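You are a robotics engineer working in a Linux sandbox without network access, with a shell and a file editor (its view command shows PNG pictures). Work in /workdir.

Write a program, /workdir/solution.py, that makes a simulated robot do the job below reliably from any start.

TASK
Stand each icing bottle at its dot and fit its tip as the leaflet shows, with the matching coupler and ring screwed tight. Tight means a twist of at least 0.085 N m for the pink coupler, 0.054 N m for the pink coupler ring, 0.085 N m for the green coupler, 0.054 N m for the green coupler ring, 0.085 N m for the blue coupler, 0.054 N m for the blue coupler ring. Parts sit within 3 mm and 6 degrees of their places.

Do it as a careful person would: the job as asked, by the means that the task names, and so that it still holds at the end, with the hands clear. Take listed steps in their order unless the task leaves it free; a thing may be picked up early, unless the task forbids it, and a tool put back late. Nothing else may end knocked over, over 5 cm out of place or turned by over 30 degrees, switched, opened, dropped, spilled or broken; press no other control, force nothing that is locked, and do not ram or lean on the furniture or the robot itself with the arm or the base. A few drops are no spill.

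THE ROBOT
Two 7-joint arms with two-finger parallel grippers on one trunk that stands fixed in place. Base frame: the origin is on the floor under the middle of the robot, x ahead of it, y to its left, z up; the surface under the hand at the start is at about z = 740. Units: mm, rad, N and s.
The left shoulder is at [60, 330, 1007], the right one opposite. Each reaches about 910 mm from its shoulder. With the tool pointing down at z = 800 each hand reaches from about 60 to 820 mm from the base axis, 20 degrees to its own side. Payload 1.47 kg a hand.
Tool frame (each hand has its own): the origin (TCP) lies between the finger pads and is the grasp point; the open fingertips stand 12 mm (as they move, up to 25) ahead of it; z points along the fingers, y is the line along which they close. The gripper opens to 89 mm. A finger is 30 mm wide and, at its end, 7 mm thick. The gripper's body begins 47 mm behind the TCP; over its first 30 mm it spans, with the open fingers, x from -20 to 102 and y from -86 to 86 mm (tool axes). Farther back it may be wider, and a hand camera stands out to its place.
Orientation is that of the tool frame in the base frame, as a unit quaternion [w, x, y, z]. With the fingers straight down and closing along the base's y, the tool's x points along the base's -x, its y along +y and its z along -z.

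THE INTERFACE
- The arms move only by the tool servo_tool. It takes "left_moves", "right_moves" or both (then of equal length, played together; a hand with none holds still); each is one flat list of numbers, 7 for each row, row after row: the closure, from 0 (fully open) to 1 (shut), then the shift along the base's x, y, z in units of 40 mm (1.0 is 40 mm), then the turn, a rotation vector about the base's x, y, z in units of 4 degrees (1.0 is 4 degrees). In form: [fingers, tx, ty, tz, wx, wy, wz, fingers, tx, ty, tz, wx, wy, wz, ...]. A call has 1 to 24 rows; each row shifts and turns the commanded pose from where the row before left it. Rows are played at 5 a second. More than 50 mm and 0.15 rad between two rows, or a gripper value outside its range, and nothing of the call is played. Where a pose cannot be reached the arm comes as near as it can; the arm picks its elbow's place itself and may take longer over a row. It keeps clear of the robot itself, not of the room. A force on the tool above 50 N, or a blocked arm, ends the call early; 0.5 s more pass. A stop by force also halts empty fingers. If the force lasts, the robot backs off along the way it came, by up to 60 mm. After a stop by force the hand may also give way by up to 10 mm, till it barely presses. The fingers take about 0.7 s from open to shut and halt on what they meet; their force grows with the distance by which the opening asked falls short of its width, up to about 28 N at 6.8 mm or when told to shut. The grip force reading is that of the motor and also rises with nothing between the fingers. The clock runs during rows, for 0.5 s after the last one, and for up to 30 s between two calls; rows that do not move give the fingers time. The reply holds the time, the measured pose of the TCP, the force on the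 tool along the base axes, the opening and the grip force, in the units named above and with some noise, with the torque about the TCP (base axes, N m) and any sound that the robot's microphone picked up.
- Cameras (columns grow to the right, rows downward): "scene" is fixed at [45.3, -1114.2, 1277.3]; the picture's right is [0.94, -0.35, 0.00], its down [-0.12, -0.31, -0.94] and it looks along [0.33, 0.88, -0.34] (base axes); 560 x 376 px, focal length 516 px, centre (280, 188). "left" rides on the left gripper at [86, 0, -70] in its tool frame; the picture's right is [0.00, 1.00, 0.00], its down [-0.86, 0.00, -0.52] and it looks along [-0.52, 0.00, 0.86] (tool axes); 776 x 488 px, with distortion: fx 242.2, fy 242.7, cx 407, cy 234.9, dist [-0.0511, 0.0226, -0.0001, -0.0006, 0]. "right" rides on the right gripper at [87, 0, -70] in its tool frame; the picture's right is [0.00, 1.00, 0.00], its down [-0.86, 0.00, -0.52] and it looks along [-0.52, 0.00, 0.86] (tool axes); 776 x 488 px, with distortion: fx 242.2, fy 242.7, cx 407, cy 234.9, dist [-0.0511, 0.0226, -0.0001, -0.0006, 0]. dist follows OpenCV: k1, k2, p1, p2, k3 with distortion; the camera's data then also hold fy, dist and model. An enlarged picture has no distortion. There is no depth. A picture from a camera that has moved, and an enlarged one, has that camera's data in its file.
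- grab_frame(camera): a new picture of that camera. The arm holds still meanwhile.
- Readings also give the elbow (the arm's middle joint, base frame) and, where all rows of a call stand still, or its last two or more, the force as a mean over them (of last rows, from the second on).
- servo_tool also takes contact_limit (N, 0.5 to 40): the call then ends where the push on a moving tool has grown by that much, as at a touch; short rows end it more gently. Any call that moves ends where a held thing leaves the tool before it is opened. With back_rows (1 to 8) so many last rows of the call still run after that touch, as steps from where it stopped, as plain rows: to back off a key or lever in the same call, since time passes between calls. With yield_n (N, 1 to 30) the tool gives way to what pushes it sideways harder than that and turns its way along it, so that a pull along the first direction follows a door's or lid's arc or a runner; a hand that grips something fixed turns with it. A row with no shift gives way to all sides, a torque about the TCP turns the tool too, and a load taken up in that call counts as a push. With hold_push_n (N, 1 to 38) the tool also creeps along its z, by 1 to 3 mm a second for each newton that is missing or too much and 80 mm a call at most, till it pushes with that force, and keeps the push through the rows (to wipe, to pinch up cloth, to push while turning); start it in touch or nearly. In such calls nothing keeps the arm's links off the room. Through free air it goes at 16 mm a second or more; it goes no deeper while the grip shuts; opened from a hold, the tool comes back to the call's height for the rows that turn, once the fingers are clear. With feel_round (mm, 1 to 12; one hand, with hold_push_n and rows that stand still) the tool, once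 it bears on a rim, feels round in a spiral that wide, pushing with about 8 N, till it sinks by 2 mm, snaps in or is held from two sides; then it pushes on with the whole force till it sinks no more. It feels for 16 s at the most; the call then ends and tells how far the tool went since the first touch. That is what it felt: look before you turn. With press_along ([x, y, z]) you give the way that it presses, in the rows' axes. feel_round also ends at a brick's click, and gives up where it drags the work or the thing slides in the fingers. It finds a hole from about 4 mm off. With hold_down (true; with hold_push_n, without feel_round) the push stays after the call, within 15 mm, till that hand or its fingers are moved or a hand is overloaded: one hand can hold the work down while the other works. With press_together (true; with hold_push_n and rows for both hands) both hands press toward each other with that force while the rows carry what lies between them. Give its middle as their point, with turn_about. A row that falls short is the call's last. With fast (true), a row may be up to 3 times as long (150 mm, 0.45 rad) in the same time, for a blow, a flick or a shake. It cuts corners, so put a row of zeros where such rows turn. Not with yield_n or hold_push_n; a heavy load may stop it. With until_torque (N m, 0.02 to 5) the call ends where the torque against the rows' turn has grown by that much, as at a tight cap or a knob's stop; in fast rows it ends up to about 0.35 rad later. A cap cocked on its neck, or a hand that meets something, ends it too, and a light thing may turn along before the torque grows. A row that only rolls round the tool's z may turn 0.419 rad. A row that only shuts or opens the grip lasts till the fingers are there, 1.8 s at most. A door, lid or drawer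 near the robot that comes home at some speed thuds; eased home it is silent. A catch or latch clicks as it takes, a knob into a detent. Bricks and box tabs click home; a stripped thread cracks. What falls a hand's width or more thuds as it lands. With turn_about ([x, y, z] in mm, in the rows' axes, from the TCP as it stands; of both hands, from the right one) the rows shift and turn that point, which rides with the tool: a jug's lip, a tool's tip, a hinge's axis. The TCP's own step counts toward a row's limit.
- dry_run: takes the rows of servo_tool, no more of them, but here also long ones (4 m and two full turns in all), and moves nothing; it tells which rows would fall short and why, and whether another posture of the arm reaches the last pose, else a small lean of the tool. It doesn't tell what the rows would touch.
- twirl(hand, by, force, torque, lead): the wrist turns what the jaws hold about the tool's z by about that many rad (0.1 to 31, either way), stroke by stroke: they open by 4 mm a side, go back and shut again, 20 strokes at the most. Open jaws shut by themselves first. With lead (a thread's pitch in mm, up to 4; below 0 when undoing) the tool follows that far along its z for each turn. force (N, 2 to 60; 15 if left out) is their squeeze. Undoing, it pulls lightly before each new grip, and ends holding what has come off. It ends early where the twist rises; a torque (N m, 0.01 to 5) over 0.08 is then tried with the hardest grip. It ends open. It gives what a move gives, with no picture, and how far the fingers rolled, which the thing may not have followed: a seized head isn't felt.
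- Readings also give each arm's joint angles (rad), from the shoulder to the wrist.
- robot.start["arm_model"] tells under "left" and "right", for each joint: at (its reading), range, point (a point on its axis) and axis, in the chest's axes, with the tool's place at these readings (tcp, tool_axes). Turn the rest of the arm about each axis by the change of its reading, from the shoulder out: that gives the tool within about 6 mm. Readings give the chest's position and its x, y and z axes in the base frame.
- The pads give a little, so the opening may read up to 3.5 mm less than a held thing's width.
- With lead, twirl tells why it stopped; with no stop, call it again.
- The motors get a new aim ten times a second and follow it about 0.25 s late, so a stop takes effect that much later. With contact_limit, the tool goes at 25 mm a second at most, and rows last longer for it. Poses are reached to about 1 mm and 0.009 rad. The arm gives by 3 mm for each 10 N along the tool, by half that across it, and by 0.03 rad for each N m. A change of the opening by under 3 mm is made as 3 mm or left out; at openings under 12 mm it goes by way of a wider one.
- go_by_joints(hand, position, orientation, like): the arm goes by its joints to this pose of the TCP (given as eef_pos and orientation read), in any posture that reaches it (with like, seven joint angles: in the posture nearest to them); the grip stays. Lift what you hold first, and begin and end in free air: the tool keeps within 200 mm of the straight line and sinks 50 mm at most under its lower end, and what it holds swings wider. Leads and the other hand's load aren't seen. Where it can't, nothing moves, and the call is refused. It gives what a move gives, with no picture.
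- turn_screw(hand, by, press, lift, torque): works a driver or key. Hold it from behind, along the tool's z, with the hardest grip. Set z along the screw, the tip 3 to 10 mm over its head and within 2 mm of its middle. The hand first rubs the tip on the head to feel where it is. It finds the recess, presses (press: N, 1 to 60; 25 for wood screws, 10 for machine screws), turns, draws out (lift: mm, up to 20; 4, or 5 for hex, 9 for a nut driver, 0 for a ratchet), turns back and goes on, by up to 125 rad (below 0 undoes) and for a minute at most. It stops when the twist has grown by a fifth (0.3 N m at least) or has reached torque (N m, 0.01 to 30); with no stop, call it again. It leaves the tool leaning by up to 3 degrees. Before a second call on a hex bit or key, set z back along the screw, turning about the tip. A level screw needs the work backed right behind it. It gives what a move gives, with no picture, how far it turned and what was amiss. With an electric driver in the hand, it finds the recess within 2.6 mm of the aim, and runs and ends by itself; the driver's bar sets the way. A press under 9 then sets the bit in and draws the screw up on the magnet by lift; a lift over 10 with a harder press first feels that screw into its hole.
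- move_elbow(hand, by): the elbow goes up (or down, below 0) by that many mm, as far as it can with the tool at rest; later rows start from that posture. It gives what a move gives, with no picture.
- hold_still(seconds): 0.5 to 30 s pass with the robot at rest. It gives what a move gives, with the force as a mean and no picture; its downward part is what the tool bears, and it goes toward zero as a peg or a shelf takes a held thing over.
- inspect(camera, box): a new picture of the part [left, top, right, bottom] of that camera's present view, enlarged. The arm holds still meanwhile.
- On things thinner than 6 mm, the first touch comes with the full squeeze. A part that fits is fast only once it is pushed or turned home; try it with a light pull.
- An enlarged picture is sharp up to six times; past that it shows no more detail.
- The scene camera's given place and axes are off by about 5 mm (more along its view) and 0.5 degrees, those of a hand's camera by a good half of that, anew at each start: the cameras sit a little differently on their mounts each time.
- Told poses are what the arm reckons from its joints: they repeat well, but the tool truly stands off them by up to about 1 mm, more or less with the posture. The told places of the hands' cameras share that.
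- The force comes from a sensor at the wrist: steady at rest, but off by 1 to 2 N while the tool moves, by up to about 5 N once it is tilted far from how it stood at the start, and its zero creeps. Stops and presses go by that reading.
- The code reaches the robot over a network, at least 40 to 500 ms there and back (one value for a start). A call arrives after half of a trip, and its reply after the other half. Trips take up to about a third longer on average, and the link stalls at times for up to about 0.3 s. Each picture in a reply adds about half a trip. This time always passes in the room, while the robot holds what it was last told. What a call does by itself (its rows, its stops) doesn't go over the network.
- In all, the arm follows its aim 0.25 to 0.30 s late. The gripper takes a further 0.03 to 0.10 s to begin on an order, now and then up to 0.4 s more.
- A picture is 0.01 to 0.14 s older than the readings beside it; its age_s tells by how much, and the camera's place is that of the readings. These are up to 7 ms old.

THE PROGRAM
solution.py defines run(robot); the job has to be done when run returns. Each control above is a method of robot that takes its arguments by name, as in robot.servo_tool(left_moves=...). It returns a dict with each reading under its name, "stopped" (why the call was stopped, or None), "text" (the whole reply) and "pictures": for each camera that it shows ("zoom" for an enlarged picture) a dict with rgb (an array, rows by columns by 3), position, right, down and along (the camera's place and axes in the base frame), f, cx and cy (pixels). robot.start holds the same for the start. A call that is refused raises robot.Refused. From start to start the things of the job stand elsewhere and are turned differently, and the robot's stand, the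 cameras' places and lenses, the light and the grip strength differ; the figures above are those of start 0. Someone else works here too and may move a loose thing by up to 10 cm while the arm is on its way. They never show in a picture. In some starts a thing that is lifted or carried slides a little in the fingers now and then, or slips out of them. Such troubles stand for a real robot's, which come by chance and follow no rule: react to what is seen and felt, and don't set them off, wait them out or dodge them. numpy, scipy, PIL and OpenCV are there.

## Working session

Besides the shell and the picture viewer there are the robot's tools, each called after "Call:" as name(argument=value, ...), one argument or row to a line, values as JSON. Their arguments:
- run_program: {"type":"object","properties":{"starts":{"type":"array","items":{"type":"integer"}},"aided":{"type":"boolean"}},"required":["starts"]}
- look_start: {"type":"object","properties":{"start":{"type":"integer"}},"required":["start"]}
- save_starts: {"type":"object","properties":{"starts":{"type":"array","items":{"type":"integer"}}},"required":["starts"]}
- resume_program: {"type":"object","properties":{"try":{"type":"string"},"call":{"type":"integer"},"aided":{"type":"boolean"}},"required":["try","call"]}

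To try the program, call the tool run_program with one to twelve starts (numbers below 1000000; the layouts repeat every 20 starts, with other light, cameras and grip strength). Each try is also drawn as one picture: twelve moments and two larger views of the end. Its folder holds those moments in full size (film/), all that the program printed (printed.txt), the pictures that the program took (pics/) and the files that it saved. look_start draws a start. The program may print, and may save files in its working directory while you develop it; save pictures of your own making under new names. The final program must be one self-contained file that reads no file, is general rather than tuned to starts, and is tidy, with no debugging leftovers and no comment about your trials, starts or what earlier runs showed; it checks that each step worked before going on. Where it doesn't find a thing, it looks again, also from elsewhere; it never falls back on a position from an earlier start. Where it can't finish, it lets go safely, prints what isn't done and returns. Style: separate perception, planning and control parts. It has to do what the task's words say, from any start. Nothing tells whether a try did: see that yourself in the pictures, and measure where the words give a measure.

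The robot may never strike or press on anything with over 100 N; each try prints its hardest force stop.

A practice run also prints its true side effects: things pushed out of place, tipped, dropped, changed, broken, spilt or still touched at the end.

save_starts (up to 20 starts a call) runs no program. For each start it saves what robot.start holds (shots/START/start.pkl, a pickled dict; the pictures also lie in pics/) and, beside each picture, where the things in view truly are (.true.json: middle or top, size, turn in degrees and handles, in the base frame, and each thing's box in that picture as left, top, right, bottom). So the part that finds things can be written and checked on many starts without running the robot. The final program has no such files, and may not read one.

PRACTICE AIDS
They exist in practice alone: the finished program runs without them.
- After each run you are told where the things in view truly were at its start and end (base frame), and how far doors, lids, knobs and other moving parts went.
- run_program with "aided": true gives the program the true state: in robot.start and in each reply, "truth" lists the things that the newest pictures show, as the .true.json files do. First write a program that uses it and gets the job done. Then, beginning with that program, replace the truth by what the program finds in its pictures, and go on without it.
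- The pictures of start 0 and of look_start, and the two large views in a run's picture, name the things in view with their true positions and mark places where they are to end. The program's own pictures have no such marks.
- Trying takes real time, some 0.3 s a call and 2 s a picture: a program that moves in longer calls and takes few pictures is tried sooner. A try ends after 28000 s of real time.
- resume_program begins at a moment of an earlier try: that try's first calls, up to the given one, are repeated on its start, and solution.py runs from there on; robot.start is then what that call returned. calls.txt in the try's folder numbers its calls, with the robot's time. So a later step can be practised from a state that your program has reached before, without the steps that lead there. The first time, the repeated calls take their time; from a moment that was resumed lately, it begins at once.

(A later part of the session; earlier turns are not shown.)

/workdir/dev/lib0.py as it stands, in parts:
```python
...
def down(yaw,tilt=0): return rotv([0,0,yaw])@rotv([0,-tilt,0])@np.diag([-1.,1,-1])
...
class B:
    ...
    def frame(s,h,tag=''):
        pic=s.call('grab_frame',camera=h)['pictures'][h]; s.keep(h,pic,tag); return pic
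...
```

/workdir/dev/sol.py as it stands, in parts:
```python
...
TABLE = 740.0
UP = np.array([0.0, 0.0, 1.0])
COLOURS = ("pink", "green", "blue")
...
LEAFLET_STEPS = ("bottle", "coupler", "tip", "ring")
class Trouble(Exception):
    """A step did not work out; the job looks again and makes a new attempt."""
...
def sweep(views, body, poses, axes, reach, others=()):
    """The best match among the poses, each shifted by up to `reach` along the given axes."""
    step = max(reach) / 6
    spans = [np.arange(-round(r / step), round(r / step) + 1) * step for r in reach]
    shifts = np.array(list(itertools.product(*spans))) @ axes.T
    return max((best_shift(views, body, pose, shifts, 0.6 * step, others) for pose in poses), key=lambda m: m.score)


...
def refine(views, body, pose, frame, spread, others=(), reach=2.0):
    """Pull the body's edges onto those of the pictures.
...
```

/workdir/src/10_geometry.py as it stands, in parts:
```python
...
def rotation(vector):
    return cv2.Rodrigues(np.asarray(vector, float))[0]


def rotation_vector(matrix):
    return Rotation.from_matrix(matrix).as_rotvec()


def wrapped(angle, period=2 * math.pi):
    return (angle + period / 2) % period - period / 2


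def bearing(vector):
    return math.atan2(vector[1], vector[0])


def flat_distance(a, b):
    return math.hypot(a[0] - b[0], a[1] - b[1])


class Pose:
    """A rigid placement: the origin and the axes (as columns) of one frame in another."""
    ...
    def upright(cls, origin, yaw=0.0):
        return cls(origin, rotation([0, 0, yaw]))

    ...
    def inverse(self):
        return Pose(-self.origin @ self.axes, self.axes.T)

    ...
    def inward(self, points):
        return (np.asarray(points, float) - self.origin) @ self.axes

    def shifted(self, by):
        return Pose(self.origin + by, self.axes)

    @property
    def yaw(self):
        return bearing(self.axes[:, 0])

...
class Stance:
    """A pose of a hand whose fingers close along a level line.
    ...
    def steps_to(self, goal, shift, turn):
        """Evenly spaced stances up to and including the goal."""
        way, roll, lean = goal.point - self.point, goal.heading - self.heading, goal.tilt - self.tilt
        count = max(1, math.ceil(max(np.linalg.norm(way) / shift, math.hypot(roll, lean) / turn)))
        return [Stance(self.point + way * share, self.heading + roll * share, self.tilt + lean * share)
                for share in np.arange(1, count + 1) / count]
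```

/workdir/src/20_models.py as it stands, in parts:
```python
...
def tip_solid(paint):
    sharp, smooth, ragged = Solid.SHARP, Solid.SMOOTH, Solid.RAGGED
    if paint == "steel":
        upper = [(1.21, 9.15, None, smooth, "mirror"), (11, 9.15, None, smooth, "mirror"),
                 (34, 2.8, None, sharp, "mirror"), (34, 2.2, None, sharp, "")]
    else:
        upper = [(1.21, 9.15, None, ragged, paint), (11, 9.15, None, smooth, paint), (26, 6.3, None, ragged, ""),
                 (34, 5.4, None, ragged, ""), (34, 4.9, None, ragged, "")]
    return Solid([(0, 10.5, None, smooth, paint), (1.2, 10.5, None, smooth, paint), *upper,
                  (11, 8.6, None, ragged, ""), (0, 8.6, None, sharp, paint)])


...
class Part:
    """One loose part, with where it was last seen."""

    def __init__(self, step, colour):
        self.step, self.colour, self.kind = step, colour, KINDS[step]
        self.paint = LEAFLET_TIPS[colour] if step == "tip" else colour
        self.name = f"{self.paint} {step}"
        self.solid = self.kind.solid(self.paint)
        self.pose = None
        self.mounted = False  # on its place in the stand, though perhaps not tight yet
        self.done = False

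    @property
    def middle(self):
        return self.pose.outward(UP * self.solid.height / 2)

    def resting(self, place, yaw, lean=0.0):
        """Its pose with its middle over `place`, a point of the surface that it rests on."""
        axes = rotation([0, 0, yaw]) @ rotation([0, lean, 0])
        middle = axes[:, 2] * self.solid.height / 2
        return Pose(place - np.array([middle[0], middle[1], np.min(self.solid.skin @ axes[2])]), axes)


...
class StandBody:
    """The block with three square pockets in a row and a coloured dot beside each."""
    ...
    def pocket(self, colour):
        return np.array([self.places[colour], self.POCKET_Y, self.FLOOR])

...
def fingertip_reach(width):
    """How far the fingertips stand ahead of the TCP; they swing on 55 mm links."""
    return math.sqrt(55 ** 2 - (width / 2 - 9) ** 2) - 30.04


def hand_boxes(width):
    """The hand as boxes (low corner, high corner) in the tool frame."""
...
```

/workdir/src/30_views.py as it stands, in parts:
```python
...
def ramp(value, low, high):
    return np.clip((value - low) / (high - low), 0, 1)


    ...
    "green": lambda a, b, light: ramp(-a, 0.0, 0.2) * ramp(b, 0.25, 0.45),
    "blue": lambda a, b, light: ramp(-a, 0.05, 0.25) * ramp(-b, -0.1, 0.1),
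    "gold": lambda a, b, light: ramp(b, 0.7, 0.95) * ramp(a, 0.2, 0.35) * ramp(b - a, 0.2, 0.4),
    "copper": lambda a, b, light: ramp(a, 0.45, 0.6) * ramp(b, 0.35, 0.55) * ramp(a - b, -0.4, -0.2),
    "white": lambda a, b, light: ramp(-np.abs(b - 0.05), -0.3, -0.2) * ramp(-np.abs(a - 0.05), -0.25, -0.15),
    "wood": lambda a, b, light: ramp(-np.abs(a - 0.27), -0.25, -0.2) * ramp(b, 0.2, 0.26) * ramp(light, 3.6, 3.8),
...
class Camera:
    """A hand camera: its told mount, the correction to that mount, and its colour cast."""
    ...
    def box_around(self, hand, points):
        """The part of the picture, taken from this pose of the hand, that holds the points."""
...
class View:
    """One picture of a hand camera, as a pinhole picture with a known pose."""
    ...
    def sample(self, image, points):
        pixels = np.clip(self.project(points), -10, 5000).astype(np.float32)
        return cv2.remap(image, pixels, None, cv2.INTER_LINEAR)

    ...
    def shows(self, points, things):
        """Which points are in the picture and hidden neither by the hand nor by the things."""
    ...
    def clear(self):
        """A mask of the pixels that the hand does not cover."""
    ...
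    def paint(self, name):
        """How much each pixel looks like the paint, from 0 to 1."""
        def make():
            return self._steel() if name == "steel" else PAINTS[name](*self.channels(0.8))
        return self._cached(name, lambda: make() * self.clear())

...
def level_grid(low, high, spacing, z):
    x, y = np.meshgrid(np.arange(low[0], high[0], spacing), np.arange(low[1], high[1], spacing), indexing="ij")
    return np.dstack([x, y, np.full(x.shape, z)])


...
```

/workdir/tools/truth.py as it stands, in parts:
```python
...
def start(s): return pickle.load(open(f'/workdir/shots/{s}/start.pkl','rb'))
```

View /workdir/view/a.png

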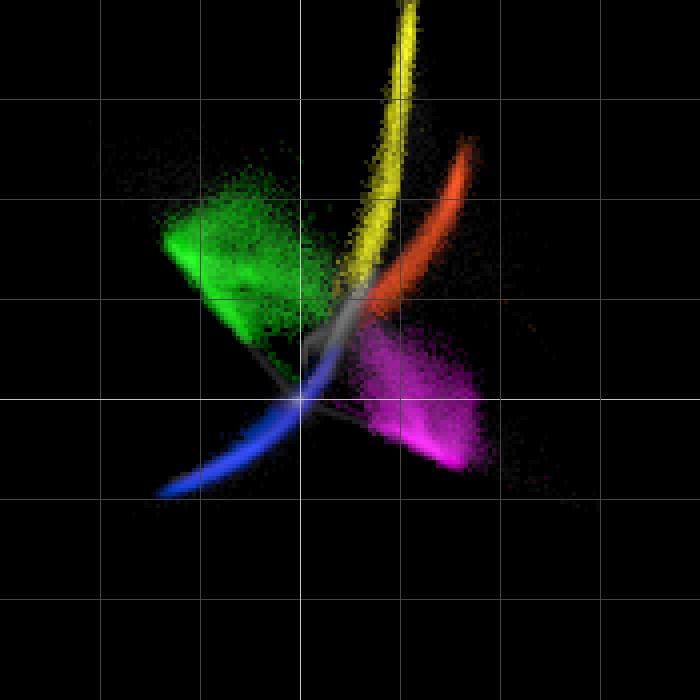

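```bash
cd /workdir; python - <<'EOF'
s=open('src/20_models.py').read()
s=s.replace('''                 (34, 2.8, None, sharp, "mirror"), (34, 2.2, None, sharp, "")]''','''                 (34, 2.8, None, sharp, "mirror"), (34, 2.2, None, sharp, "")]''')
s=s.replace('''                  (11, 8.6, None, ragged, ""), (0, 8.6, None, sharp, paint)])''','''                  (33, 0, None, ragged, ""), (2, 0, None, ragged, ""), (0, 8.6, None, sharp, paint)])''')
s=s.replace('''        self.pose = None
        self.mounted = False  # on its place in the stand, though perhaps not tight yet
        self.done = False
''','''        self.pose = None       # where it was last seen
        self.lost = False      # it is no longer there
        self.mounted = False   # on its place in the stand, though perhaps not tight yet
        self.done = False
        self.attempts = 0
''')
s=s.replace('''    @property
    def middle(self):
        return self.pose.outward(UP * self.solid.height / 2)
''','''    @property
    def middle(self):
        return self.pose.outward(UP * self.solid.height / 2)

    @property
    def skin(self):
        return self.pose.outward(self.solid.skin)
''')
open('src/20_models.py','w').write(s)

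s=open('src/30_views.py').read()
a=s.index('    "blue": lambda'); b=s.index('    "white": lambda')
s=s[:a]+'''    "blue": lambda a, b, light: ramp(-a - b, 0.05, 0.3) * ramp(-b, -0.15, 0.0) * ramp(-a, -0.05, 0.05),
    "gold": lambda a, b, light: ramp(b, 0.66, 0.9) * ramp(a, 0.15, 0.28) * ramp(0.2 * b - a, -0.36, -0.28),
    "copper": lambda a, b, light: ramp(a - 0.2 * b, 0.29, 0.38) * ramp(b - a, -0.15, 0.0),
'''+s[b:]
open('src/30_views.py','w').write(s)

s=open('src/10_geometry.py').read()
s=s.replace('''    def shifted(self, by):
        return replace(self, point=self.point + by)
''','''    @property
    def height(self):
        return self.point[2]

    def shifted(self, by):
        return replace(self, point=self.point + by)
''')
open('src/10_geometry.py','w').write(s)
EOF
cat > src/34_search.py <<'EOF'

TABLE_LOW, TABLE_HIGH = (130.0, -780.0), (1030.0, 780.0)


def paint_shares(views, paint, grid):
    """For each point of the grid, the share of the views of it that show the paint there."""
    total, weight = 0, 0.05
    for view in views:
        rays = view.pose.origin - grid
        steepness = np.maximum(rays[..., 2] / np.linalg.norm(rays, axis=2), 0) ** 2
        total = total + steepness * view.sample(view.paint(paint), grid)
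        weight = weight + steepness * view.sample(view.clear(), grid)
    return total / weight


def peaks_of(response, floor):
    cells = np.argwhere((response == cv2.dilate(response, np.ones((9, 9)))) & (response > floor))
    return sorted(map(tuple, cells), key=lambda cell: -response[cell])


def sightings(views, paint, heights, size, centre, radius):
    """The places near `centre`, best first, where the views show a patch of this paint and size."""
    low, high = np.maximum(centre[:2] - radius - 40, TABLE_LOW), np.minimum(centre[:2] + radius + 40, TABLE_HIGH)
    if np.any(high - low < 30):
        return []
    grids = [level_grid(low, high, 3.0, TABLE + height) for height in heights]
    share = np.mean([paint_shares(views, paint, grid) for grid in grids], axis=0)
    core, around = (cv2.GaussianBlur(share, (0, 0), size / 3.0 * k) for k in (0.7, 2.0))
    places = [grids[0][cell][:2] for cell in peaks_of(core - 0.8 * around, 0.01)]
    return [place for place in places if flat_distance(place, centre) < radius]


def find_stand(views):
    """The stand's body and pose, from three dots of different colours in a row; None if it is not seen."""
    dots = {colour: sightings(views, colour, [StandBody.TOP], 7, np.zeros(2), 1000)[:6] for colour in COLOURS}
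    found = []
    for colours in itertools.permutations(COLOURS):
        for first, middle, last in itertools.product(*(dots[colour] for colour in colours)):
            in_row = flat_distance(first + last, 2 * middle) < 14
            if in_row and abs(flat_distance(first, last) - 2 * StandBody.PITCH) < 10:
                body = StandBody(colours)
                row = Pose.upright([*(first + middle + last) / 3, TABLE], bearing(last - first))
                pose = row @ Pose([0, -StandBody.DOT_Y, 0])
                match = refine(views, body, pose, pose, [4, 4, 0, 0, 0, 0.04], reach=4)
                if match.edges > 0.35 and match.paint > 0.6:
                    found.append((match.score, body, match.pose))
    return max(found, key=lambda entry: entry[0])[1:] if found else None


def match_resting(views, part, place, others, fallen):
    """The best match for a part that stands near `place`, or, if it may have `fallen`, lies there."""
    yaws = np.radians(np.arange(0, 90, 15)) if part.solid.square else [0.0]
    families = [[part.resting(place, yaw) for yaw in yaws]]
    for lean in part.kind.lying if fallen else ():
        yaws = np.radians(np.arange(0, 360, 15)) if lean < 180 else [0.0]
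        families.append([part.resting(place, yaw, math.radians(lean)) for yaw in yaws])
    reach = 8 + part.solid.height / 8
    views = sorted((view for view in views if view.shows(place[None] + UP * 10, ())[0]),
                   key=lambda view: np.linalg.norm(view.pose.origin - place))[:4]
    matches = []
    for poses in families:
        rough = sweep(views, part.solid, poses, np.eye(3), (reach, reach, 0), others)
        matches.append(settle_match(views, part, rough.pose, others, reach / 5))
    return max(matches, key=lambda match: match.score)


def settle_match(views, part, pose, others, reach):
    """Refine the pose of a part that rests on a level surface."""
    turns = part.solid.square or 0.5 < pose.lean < 2.6
    pivot = Pose(pose.outward(UP * part.solid.height / 2))
    return refine(views, part.solid, pose, pivot, [4, 4, 0, 0, 0, 0.15 * turns], others, reach)


def match_near(view, part, pose, others, reach):
    """The match for a resting part that is expected within `reach` of the pose."""
    rough = sweep([view], part.solid, [pose], np.eye(3), (reach, reach, 0), others)
    return settle_match([view], part, rough.pose, others, max(reach / 5, 1.2))


def match_held(view, part, pose, others):
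    """The match for a part that may have slid or swung between the fingers."""
    pinch = Pose(view.hand.outward([0, 0, fingertip_reach(part.kind.width) - 8]), view.hand.axes)
    stayed = refine([view], part.solid, pose, pinch, [1, 0.5, 1, 0.01, 0.02, 0.01], others, 1.2)
    swings = [pinch @ Pose(axes=rotation([0, angle, 0])) @ pinch.inverse() @ pose for angle in np.arange(-3, 4) * 0.08]
    rough = sweep([view], part.solid, swings, view.hand.axes, (7, 0, 7), others)
    slid = refine([view], part.solid, rough.pose, pinch, [3, 0.5, 3, 0.01, 0.08, 0.01], others, 1.5)
    return slid if slid.score > stayed.score + 0.05 else stayed


def match_seated(view, part, seat, others):
    """The match for a part on its place in the stand, which may stand higher than its seat."""
    rough = sweep([view], part.solid, [seat.shifted(UP * 4)], np.eye(3), (0, 0, 8), others)
    return refine([view], part.solid, rough.pose, rough.pose, [0.5, 0.5, 3, 0.01, 0.01, 0], others, 2.0)


def convincing(part, match):
    return match.seen > 0.3 and match.edges > 0.3 and match.paint > (0.25 if part.paint == "steel" else 0.4)


def find_part(views, part, scene, centre, radius, fallen=False):
    """Search the views for a loose part within `radius` of `centre`; None if it is not seen."""
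    others = scene.things(without=part)
    heights = {"bottle": (15, 40), "coupler": (8, 20), "ring": (8,), "tip": (5, 15)}[part.step]
    places = sightings(views, part.paint, (1,) if part.paint == "steel" else heights, part.solid.radius, centre, radius)
    places = [place for place in places if not scene.taken(place, part)][:6 if part.paint == "steel" else 3]
    matches = [match_resting(views, part, scene.surface_at(place), others, fallen) for place in places]
    matches = [match for match in matches if convincing(part, match)]
    return max(matches, key=lambda match: match.score, default=None)
EOF
cat > src/36_scene.py <<'EOF'


@dataclass(frozen=True)
class Berth:
    """Where a part is to be set down."""
    point: np.ndarray      # for the middle of its foot
    yaw: float = None      # of a square opening
    lead_in: float = 0.0   # how far above the point its foot first has to fit round or into something
    home: bool = False     # its place in the stand, not a stop on the way


class Scene:
    """What is known of the table, the stand and the parts."""
    CELL = 10.0

    def __init__(self):
        self.parts = [Part(step, colour) for step in LEAFLET_STEPS for colour in COLOURS]
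        self.stand = self.stand_pose = None
        self.fixtures = np.zeros((0, 3))
        self.bare = np.zeros((0, 3))
        self.wall = TABLE_HIGH[1]

    def placed(self, without=None):
        """The parts whose places are known."""
        return [part for part in self.parts if part is not without and part.pose is not None and not part.lost]

    def things(self, without=None):
        """The bodies whose places are known, with their poses."""
        return [(part.solid, part.pose) for part in self.placed(without)] + [(self.stand, self.stand_pose)]

    def below(self, part):
        """The parts that have to be in place before this one, from the bottle up."""
        return [other for other in self.parts[:self.parts.index(part)] if other.colour == part.colour]

    def seat(self, part):
        """The pose that the part is to end in."""
        return self.stand_pose @ Pose(self.stand.pocket(part.colour) + UP * part.kind.seat)

    def berth(self, part):
        kind = part.kind
        return Berth(self.seat(part).origin + UP * (kind.entry - kind.seat),
                     self.stand_pose.yaw if part.solid.square else None, kind.approach - kind.entry, True)

    def move_stand(self, pose):
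        for part in self.parts:
            if part.mounted:
                part.pose = pose @ self.stand_pose.inverse() @ part.pose
        self.stand_pose = pose

    def on_stand(self, place, margin=0.0):
        return np.all(np.abs(self.stand_pose.inward([*place[:2], TABLE])[:2]) < StandBody.HALF + margin)

    def surface_at(self, place):
        return np.array([place[0], place[1], TABLE + (StandBody.TOP if self.on_stand(place) else 0)])

    def taken(self, place, by):
        """Whether another part or one of the stand's dots is known to be at the place."""
        dot = self.stand_pose.outward([self.stand.places[by.colour], StandBody.DOT_Y, 0])
        return flat_distance(place, dot) < 6 or any(
            flat_distance(place, part.middle) < part.solid.radius + 4 for part in self.placed(without=by))

    def review(self, view):
        """Follow the stand and the loose parts in this view, in case someone has moved them."""
        others = self.things()[:-1]
        match = refine([view], self.stand, self.stand_pose, self.stand_pose, [2, 2, 0, 0, 0, 0.02], others, 3)
        if match.seen > 0.6 and (match.edges < 0.35 or match.paint < 0.5):
            found = find_stand([view])
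            if found:
                self.move_stand(found[1])
        for part in self.placed():
            if part.mounted or flat_distance(part.middle, view.hand.origin) > 250:
                continue
            match = match_near(view, part, part.pose, self.things(without=part), 5)
            if not convincing(part, match):
                match = find_part([view], part, self, part.middle, 130)
                if match:
                    part.pose = match.pose

    def map_table(self, views):
        """Find the bare table, and take whatever else stands on it or behind it as a fixture."""
        grid = level_grid(TABLE_LOW, TABLE_HIGH, self.CELL, TABLE)
        wood = np.max([view.sample(view.paint("wood"), grid) for view in views], axis=0) > 0.5
        wood = cv2.morphologyEx(wood.astype(np.uint8), cv2.MORPH_OPEN, np.ones((3, 3)))
        _, labels, stats, _ = cv2.connectedComponentsWithStats(wood, connectivity=4)
        table = (labels == 1 + np.argmax(stats[1:, cv2.CC_STAT_AREA])).astype(np.uint8)
        for body, pose in self.things():
            cells = (pose.outward(body.skin)[:, 1::-1] - TABLE_LOW[::-1]) / self.CELL
            footprint = cv2.fillConvexPoly(np.zeros_like(table), cv2.convexHull(np.round(cells).astype(np.int32)), 1)
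            table |= cv2.dilate(footprint, np.ones((3, 3)))
        table = cv2.morphologyEx(table, cv2.MORPH_CLOSE, np.ones((5, 5)))
        self.bare = grid[cv2.erode(table, np.ones((11, 11)), borderValue=0) > 0]
        front = TABLE_LOW[0] + self.CELL * np.argmax(table.sum(1) > 0.5 * table.sum(1).max())
        self.wall = TABLE_HIGH[1] - self.CELL * np.argmax(table.sum(0)[::-1] > 0.4 * table.sum(0).max())
        # Things such as the leaflet lean back from their foot. Small patches only lie hidden behind a bottle.
        blocked = (table == 0) & (grid[..., 0] > front + 60) & (grid[..., 1] < self.wall)
        blocked = cv2.morphologyEx(blocked.astype(np.uint8), cv2.MORPH_OPEN, np.ones((7, 7))) > 0
        depth = cv2.distanceTransform(1 - table, cv2.DIST_L2, 5) * self.CELL
        leaning = blocked & (depth < 200)
        slope = grid[leaning] + UP * np.minimum(2 * depth[leaning], 270)[:, None]
        wall = [[x, self.wall, z] for x in np.arange(0, 1000, 20) for z in TABLE + np.arange(0, 500, 20)]
        self.fixtures = np.concatenate([slope, wall])
EOF
cat > src/40_planning.py <<'EOF'


# ======================================================================================
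# Planning: which hand takes a part, how it holds it, and along which way
# ======================================================================================

class Reach:
    """Where one arm can hold its hand."""
    LENGTH, HAND, WRIST, ROLL = 649.0, 247.0, 76.0, 2.6

    def __init__(self, shoulder):
        self.shoulder = shoulder

    def spare(self, stance):
        """How much farther the arm could stretch."""
        along = stance.pose.axes[:, 2]
        span = stance.point - self.HAND * along - self.shoulder
        return self.LENGTH - math.hypot(span @ along, np.linalg.norm(np.cross(span, along)) - self.WRIST)

    def outward(self, point):
        return bearing(point - self.shoulder)

    def headings(self, point, first=None, count=24):
        """Those of `count` evenly spread headings to which the wrist can roll at this point."""
        outward = self.outward(point)
        rolls = wrapped((0 if first is None else first - outward) + np.arange(count) * 2 * math.pi / count)
        return outward + rolls[np.abs(rolls) < self.ROLL]


@dataclass
class Transfer:
    """One way for one hand to take a part to a berth."""
    side: str
    grasp: Stance
    opening: float
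    berth: Berth
    setting: Stance
    cost: float


def box_gaps(points, pose, boxes):
    """How far each box, given in the frame of the pose, is from the table and from the nearest point."""
    local = pose.inward(points)
    local = local[np.all((local > boxes[:, 0].min(0) - 40) & (local < boxes[:, 1].max(0) + 40), axis=1), None]
    outside = np.maximum(np.maximum(boxes[:, 0] - local, local - boxes[:, 1]), 0)
    return np.minimum(np.sqrt(np.min(np.sum(outside ** 2, axis=2), axis=0, initial=40 ** 2)), bottoms(pose, boxes) - TABLE)


def bottoms(pose, boxes):
    return pose.origin[2] + np.minimum(boxes[:, 0] * pose.axes[2], boxes[:, 1] * pose.axes[2]).sum(1)


def grip_stance(part, pose, heading, tilt, rise=0.0):
    """The stance in which the fingertips close on the part, with their lower corner clear of its ground."""
    kind, hand = part.kind, Stance(np.zeros(3), heading, tilt).pose
    ground = np.min(pose.outward(part.solid.skin)[:, 2])
    if pose.lean < 0.5:
        spot = pose.outward(UP * (kind.grip + rise + 6))
    else:
        spot = pose.outward(UP * (kind.grip + 4))
    pinch = [-np.clip(12 * tilt, -9, 9), 0, fingertip_reach(kind.width) - 6]
    stance = Stance(spot - hand.outward(pinch), heading, tilt)
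    return stance.shifted(UP * max(0, ground + 2 - bottoms(stance.pose, hand_boxes(kind.width)[:8]).min()))


def setting_stance(hold, point, heading):
    """The stance that stands a held part upright with its foot on the point."""
    tilt = math.atan2(hold.axes[0, 2], -hold.axes[2, 2])
    return Stance(point - Stance(np.zeros(3), heading, tilt).pose.outward(hold.origin), heading, tilt)


def square_heading(hold, yaw):
    """A heading at which the sides of the held part lie along the yaw."""
    return yaw - (setting_stance(hold, np.zeros(3), 0.0).pose @ hold).yaw


class Planner:
    TILTS = np.radians([0, 15, 30, 45, 60, -15, -30, -45])
    MARGINS = np.array([1.5, 4, 6, 6] * 2 + [8] * 6)  # for each of the hand's boxes
    HOVER = 22.0

    def __init__(self, scene, reaches):
        self.scene, self.reaches = scene, reaches

    def obstacles(self, without=None):
        return np.concatenate([pose.outward(body.skin) for body, pose in self.scene.things(without)]
                              + [self.scene.fixtures])

    def effort(self, side, stance, opening, points, rise):
        """How awkward a stance is, from which the hand also has to rise; infinite if it will not do."""
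        reach = self.reaches[side]
        spare = min(reach.spare(stance), reach.spare(stance.shifted(UP * rise)))
        if spare < 8 or not -0.8 < stance.tilt < 1.4:
            return math.inf
        gaps = box_gaps(points, stance.pose, hand_boxes(opening))
        if np.any(gaps < self.MARGINS):
            return math.inf
        roll = abs(stance.heading - reach.outward(stance.point))
        return np.sum(self.MARGINS / gaps) * 2 + 60 / spare + 5 * abs(stance.tilt) + 0.3 * roll

    def grasps(self, side, part, present, points):
        """The workable (effort, stance, opening) for taking the part, easiest first."""
        reach, pose, found = self.reaches[side], part.pose, []
        if 0.5 < pose.lean < 2.6:
            headings = reach.headings(part.middle, bearing(pose.axes[:, 2]), 2)
        else:
            headings = reach.headings(part.middle, *((pose.yaw, 4) if part.solid.square else ()))
        points = points[np.linalg.norm(points - part.middle, axis=1) < 350]
        for heading, tilt in itertools.product(headings, self.TILTS if pose.lean > 0.5 else self.TILTS[:5]):
            stance = grip_stance(part, pose, heading, tilt)
            if box_gaps(part.skin, stance.pose, hand_boxes(part.kind.width)[8:]).min() < 4:
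                continue
            for play, penalty in ((18, 0), (10, 3)):
                effort = self.effort(side, stance, part.kind.width + play, points, 115)
                if effort < math.inf:
                    found.append((effort + penalty + 0.4 * abs(heading - present.heading), stance, part.kind.width + play))
                    break
        return sorted(found, key=lambda entry: entry[0])

    def setting(self, side, part, hold, berth, present):
        """The least effort and the stance for setting a held part on the berth."""
        square = () if berth.yaw is None else (square_heading(hold, berth.yaw), 4)
        points = self.obstacles(without=part)
        points = points[np.linalg.norm(points - berth.point, axis=1) < 400]
        stances = [setting_stance(hold, berth.point, heading)
                   for heading in self.reaches[side].headings(berth.point, *square)]
        rise = max(berth.lead_in + self.HOVER, TABLE + 125 - berth.point[2])
        return min(((self.effort(side, stance, part.kind.width + 12, points, rise)
                     + 0.4 * abs(stance.heading - present.heading), stance) for stance in stances),
                   key=lambda entry: entry[0])

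    def transfers(self, part, stances, busy):
        """The ways to take the part home, best first; failing that, to a spot from where it can go on."""
        points = self.obstacles(without=part)
        grasps = {side: self.grasps(side, part, stances[side], points) for side in self.reaches}
        for berth in itertools.chain([self.scene.berth(part)], self.free_spots(part)):
            found = []
            for side in self.reaches:
                tried = set()
                for effort, grasp, opening in grasps[side]:
                    hold = grasp.pose.inverse() @ part.pose
                    slant = round(10 * math.atan2(hold.axes[0, 2], -hold.axes[2, 2]))
                    if slant not in tried:
                        tried.add(slant)
                        more, setting = self.setting(side, part, hold, berth, grasp)
                        found.append(Transfer(side, grasp, opening, berth, setting, effort + more + (side != busy)))
            yield from sorted((plan for plan in found if plan.cost < math.inf), key=lambda plan: plan.cost)

    def free_spots(self, part, near=None):
        """A few roomy spots on the bare table that both hands reach, or that lie near a place."""
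        spots = self.scene.bare[::7]
        room = cKDTree(self.obstacles(without=part)[:, :2]).query(spots[:, :2])[0]
        centres = [reach.shoulder for reach in self.reaches.values()] if near is None else [near]
        distance = np.max([np.linalg.norm((spots - centre)[:, :2], axis=1) for centre in centres], axis=0)
        costs = distance + 4 * np.maximum(100 - room, 0) + 1e4 * (room < 45)
        for _ in range(4):
            best = spots[np.argmin(costs)]
            yield Berth(best)
            costs = costs + 1e4 * (np.linalg.norm(spots - best, axis=1) < 70)

    def route(self, side, start, goal, opening, part=None, hold=None):
        """Stances that take the hand, and what it holds, up, across and down to the goal."""
        reach, points, boxes = self.reaches[side], self.obstacles(without=part), hand_boxes(opening)
        if part:
            skin = hold.outward(part.solid.skin)
            boxes = np.concatenate([boxes, [[skin.min(0), skin.max(0)]]])
        loose = [other.skin[:, 2].max() for other in self.scene.placed(without=part) if not other.mounted]
        floor = max(loose + [TABLE + 35]) + 20
        for rise, pull in sorted(itertools.product(range(0, 260, 20), (0, 80, 160)), key=sum):
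            first, last = (end.shifted(UP * max(0, floor + rise - bottoms(end.pose, boxes).min())) for end in (start, goal))
            middle = Stance((first.point + last.point) / 2 - [pull, 0, 0], (first.heading + last.heading) / 2,
                            (first.tilt + last.tilt) / 2)
            way = first.steps_to(middle, 20, 0.15) + middle.steps_to(last, 20, 0.15)
            if all(reach.spare(stance) > 0 and box_gaps(points, stance.pose, boxes).min() > 15 for stance in way):
                return [first, middle, last, goal] if pull else [first, last, goal]
        raise Trouble("there is no clear way for the hand")

    def parking(self, side):
        """A stance out of the other hand's way and well above everything."""
        reach = self.reaches[side]
        aside = min(570.0, self.scene.wall - 140) if side == "left" else -570.0
        ahead = math.sqrt(max(330 ** 2 - (aside - reach.shoulder[1]) ** 2, 0))
        return Stance(np.array([reach.shoulder[0] + ahead, aside, TABLE + 270]), 0.0)

    def lookouts(self, side):
        """Stances from which one hand sees its half of the table from all sides."""
        sign = 1 if side == "left" else -1
        for roll, x, y, z in ((135, 460, 230, 260), (81, 480, 130, 190), (27, 450, 250, 160),
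                              (-27, 480, 200, 250), (-81, 460, 300, 200), (-135, 430, 220, 160)):
            point = np.array([x, sign * y, TABLE + z], float)
            yield Stance(point, self.reaches[side].outward(point) - sign * math.radians(roll))
EOF
cat > src/50_control.py <<'EOF'


# ======================================================================================
# Control: one arm with its gripper and its camera
# ======================================================================================

class Arm:
    FULL_OPENING = 88.9

    def __init__(self, robot, side):
        self.robot, self.side, self.reading = robot, side, robot.start
        first_joint = robot.start["arm_model"][side]["joints"][0]["point"]
        self.reach = Reach(np.array(robot.start["chest position"]) + first_joint)
        self.camera = Camera(robot.start["pictures"][side], self.pose)
        self.opening = self.width   # asked of the fingers
        self.hold = None            # the pose of the held part in the tool frame
        self._adopt_pose()

    def _read(self, name):
        return self.reading[f"{self.side}_{name}"]

    @property
    def pose(self):
        w, x, y, z = self._read("orientation")
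        return Pose(self._read("eef_pos"), Rotation.from_quat([x, y, z, w]).as_matrix())

    @property
    def width(self):
        return self._read("width")

    def _adopt_pose(self):
        """Take the measured pose as the one that further rows start from."""
        self._aim = pose = self.pose
        rolled = self.reach.outward(pose.origin) + self._read("joint angles")[6] * (1 if self.side == "left" else -1)
        heading = rolled + wrapped(bearing(pose.axes[:, 1]) + math.pi / 2 - rolled)
        forward = pose.axes[:, 2] @ [math.cos(heading), math.sin(heading), 0]
        self.stance = Stance(pose.origin, heading, math.atan2(forward, -pose.axes[2, 2]))

    def _rows(self, stances):
        closure, rows, last = float(np.clip(1 - self.opening / self.FULL_OPENING, 0, 1)), [], self._aim
        for stance in stances:
            pose = stance.pose
            turn = np.degrees(rotation_vector(pose.axes @ last.axes.T))
            rows += [closure, *map(float, (pose.origin - last.origin) / 40), *map(float, turn / 4)]
            last = pose
        return {f"{self.side}_moves": rows}

    def _play(self, stances, **options):
        """Play one row for each stance; returns why the robot stopped early, or None."""
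        for first in range(0, len(stances), 24):
            batch = stances[first:first + 24]
            self.reading = self.robot.servo_tool(**self._rows(batch), **options)
            self.stance, self._aim = batch[-1], batch[-1].pose
            if self.reading["stopped"]:
                self._adopt_pose()
                return self.reading["stopped"]
            if np.linalg.norm(self.pose.origin - self.stance.point) > 8:
                self._adopt_pose()
                return "the arm fell short"
        return None

    def can_follow(self, goals):
        stances = [self.stance]
        for goal in goals:
            stances += stances[-1].steps_to(goal, 300, 1.5)
        try:
            return "every row is in reach" in self.robot.dry_run(**self._rows(stances[1:25]))["text"]
        except self.robot.Refused:
            return False

    def follow(self, goals):
        """Move through the stances in straight lines, pausing at each."""
        stances, last = [], self.stance
        for goal in goals:
            if np.linalg.norm(goal.point - last.point) > 0.01 or (goal.heading, goal.tilt) != (last.heading, last.tilt):
                stances += last.steps_to(goal, 36, 0.13) + [goal]
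            last = goal
        stopped = self._play(stances + [last]) if stances else None
        if stopped:
            raise Trouble(stopped)

    def settle(self, stance, spot=(0, 0, 0)):
        """Go to the stance and take out the remaining error at a spot of the tool frame."""
        self.follow([stance])
        for _ in range(3):
            error = stance.pose.outward(spot) - self.pose.outward(spot)
            if np.abs(error).max() < 0.4:
                break
            self.follow([self.stance.shifted(0.7 * error)])

    def lower(self, depth, force, step):
        """Sink by `depth` in steps of this size; returns whether a touch of that force ended it."""
        goal = self.stance.shifted(-UP * depth)
        stopped = self._play(self.stance.steps_to(goal, step, 1) + [goal], contact_limit=force)
        if stopped and "changed by as much as was asked" not in stopped:
            raise Trouble(stopped)
        return bool(stopped)

    def set_opening(self, opening):
        if abs(opening - self.opening) > 0.5:
            self.opening = opening
            self._play([self.stance])

    def holds(self, part):
        return self.opening < self.width - 4 and abs(self.width - part.kind.width) < 4

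    def twirl(self, angle, pitch, torque):
        """Screw what is between the fingers; returns the angle rolled and whether the torque was met."""
        self.reading = self.robot.twirl(hand=self.side, by=angle, force=15, torque=torque, lead=math.copysign(pitch, angle))
        self.opening = self.width
        self._adopt_pose()
        return self.reading["fingers rolled"], "rose to the torque" in (self.reading["stopped"] or "")

    def raise_elbow(self):
        """Bring the elbow back up if it has swung out of the plane of the arm."""
        outward = self.reach.outward(self.stance.point)
        if abs((self._read("elbow") - self.reach.shoulder) @ [-math.sin(outward), math.cos(outward), 0]) > 60:
            self.reading = self.robot.move_elbow(hand=self.side, by=150)

    def look(self, points=None):
        """A view from the hand's camera, enlarged round the points if there are any."""
        if points is None:
            picture = self.robot.grab_frame(camera=self.side)["pictures"][self.side]
        else:
            box = self.camera.box_around(self.pose, points)
            picture = self.robot.inspect(camera=self.side, box=box)["pictures"]["zoom"]
        return View(picture, self.camera, self.width)
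EOF
python - <<'EOF'
import pickle
S=pickle.load(open('/workdir/shots/0/start.pkl','rb'))
m=S['arm_model']; print(type(m), {k:(type(v), list(v) if isinstance(v,dict) else v) for k,v in m.items()}); print(str(m['left'])[:1200])
EOF
grep -i twirl runs/00[78]_start0/calls.txt | head; grep -i -A2 "twirl\|rolled" runs/008_start0/printed.txt | cut -c1-400 | head -20
```

```text
<class 'dict'> {'left': (<class 'dict'>, ['at', 'range', 'point', 'axis', 'slides', 'tcp', 'tool_axes']), 'right': (<class 'dict'>, ['at', 'range', 'point', 'axis', 'slides', 'tcp', 'tool_axes'])}
{'at': [1.93382, -0.6545, -1.55788, 1.72526, -0.65694, 1.45473, -2.66896], 'range': [[-3.05433, 3.05433], [-2.02458, 2.05949], [-3.05433, 3.05433], [-0.05236, 3.15905], [-3.05433, 3.05433], [-1.65806, 3.10669], [-3.05433, 3.05433]], 'point': [[60.0, 330.0, 0.0], [60.0, 330.0, 0.0], [123.3, 496.8, 232.4], [172.2, 477.6, 232.9], [503.6, 363.4, 254.6], [503.6, 363.4, 254.6], [571.5, 328.9, 157.7]], 'axis': [[0.0, 0.0, -1.0], [0.9348, -0.3551, 0.0], [-0.2162, -0.5691, -0.7933], [0.2938, 0.7369, -0.6088], [-0.8868, 0.4479, 0.1142], [0.4506, 0.8927, -0.0026], [-0.0003, 0.003, 1.0]], 'slides': [False, False, False, False, False, False, False], 'tcp': [571.5, 328.4, 7.9], 'tool_axes': [[-1.0, -0.0053, -0.0003], [-0.0053, 1.0, -0.003], [0.0003, -0.003, -1.0]]}
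runs/007_start0/calls.txt:62 111.1 s twirl
runs/007_start0/calls.txt:65 130.1 s twirl
runs/007_start0/calls.txt:68 149.1 s twirl
runs/008_start0/calls.txt:62 111.1 s twirl
runs/008_start0/calls.txt:65 130.1 s twirl
runs/008_start0/calls.txt:68 149.1 s twirl
runs/008_start0/calls.txt:69 175.2 s twirl
runs/008_start0/calls.txt:126 279.0 s twirl
runs/008_start0/calls.txt:128 315.6 s twirl
STOP twirl the twist at the wrist rose to the torque asked for
twirl t 175.2 [465.8, 25.2, 858.4] err [0. 0. 0.] [0. 0. 0.] F [0.5, 0.8, -0.1] M [-0.11, 0.07, 0.01] w 53.5 0.0 q7 0.784 ['fingers rolled: 3.194', 'strokes: 4', 'stopped: the twist at the wrist rose to the torque asked for']
TRUTH green coupler [466.0, 26.0, 846.0] 56.0 0 [828.0, 863.0]
TRUTH green icing bottle [466.0, 26.0, 793.0] 100.0 0 [746.0, 840.0]
--
twirl t 279.0 [466.0, 25.8, 875.4] err [0. 0. 0.] [0. 0. 0.] F [0.3, -0.1, 0.0] M [0.01, 0.05, 0.0] w 44.8 0.0 q7 2.581 ['fingers rolled: 6.301', 'strokes: 3']
TRUTH green coupler ring [466.0, 26.0, 855.0] -166.0 0 [848.0, 861.0]
TRUTH copper leaf tip [466.0, 26.0, 870.0] 48.0 0 [853.0, 887.0]
--
STOP twirl the twist at the wrist rose to the torque asked for
twirl t 315.6 [465.7, 25.9, 872.2] err [0. 0. 0.] [0. 0. 0.] F [0.2, 0.0, 0.1] M [-0.01, 0.03, 0.0] w 44.8 0.0 q7 1.63 ['fingers rolled: 5.463', 'strokes: 4', 'stopped: the twist at the wrist rose to the torque asked for']
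TRUTH green coupler ring [466.0, 26.0, 852.0] -163.0 0 [845.0, 858.0]
TRUTH copper leaf tip [466.0, 26.0, 870.0] 50.0 0 [853.0, 887.0]
```

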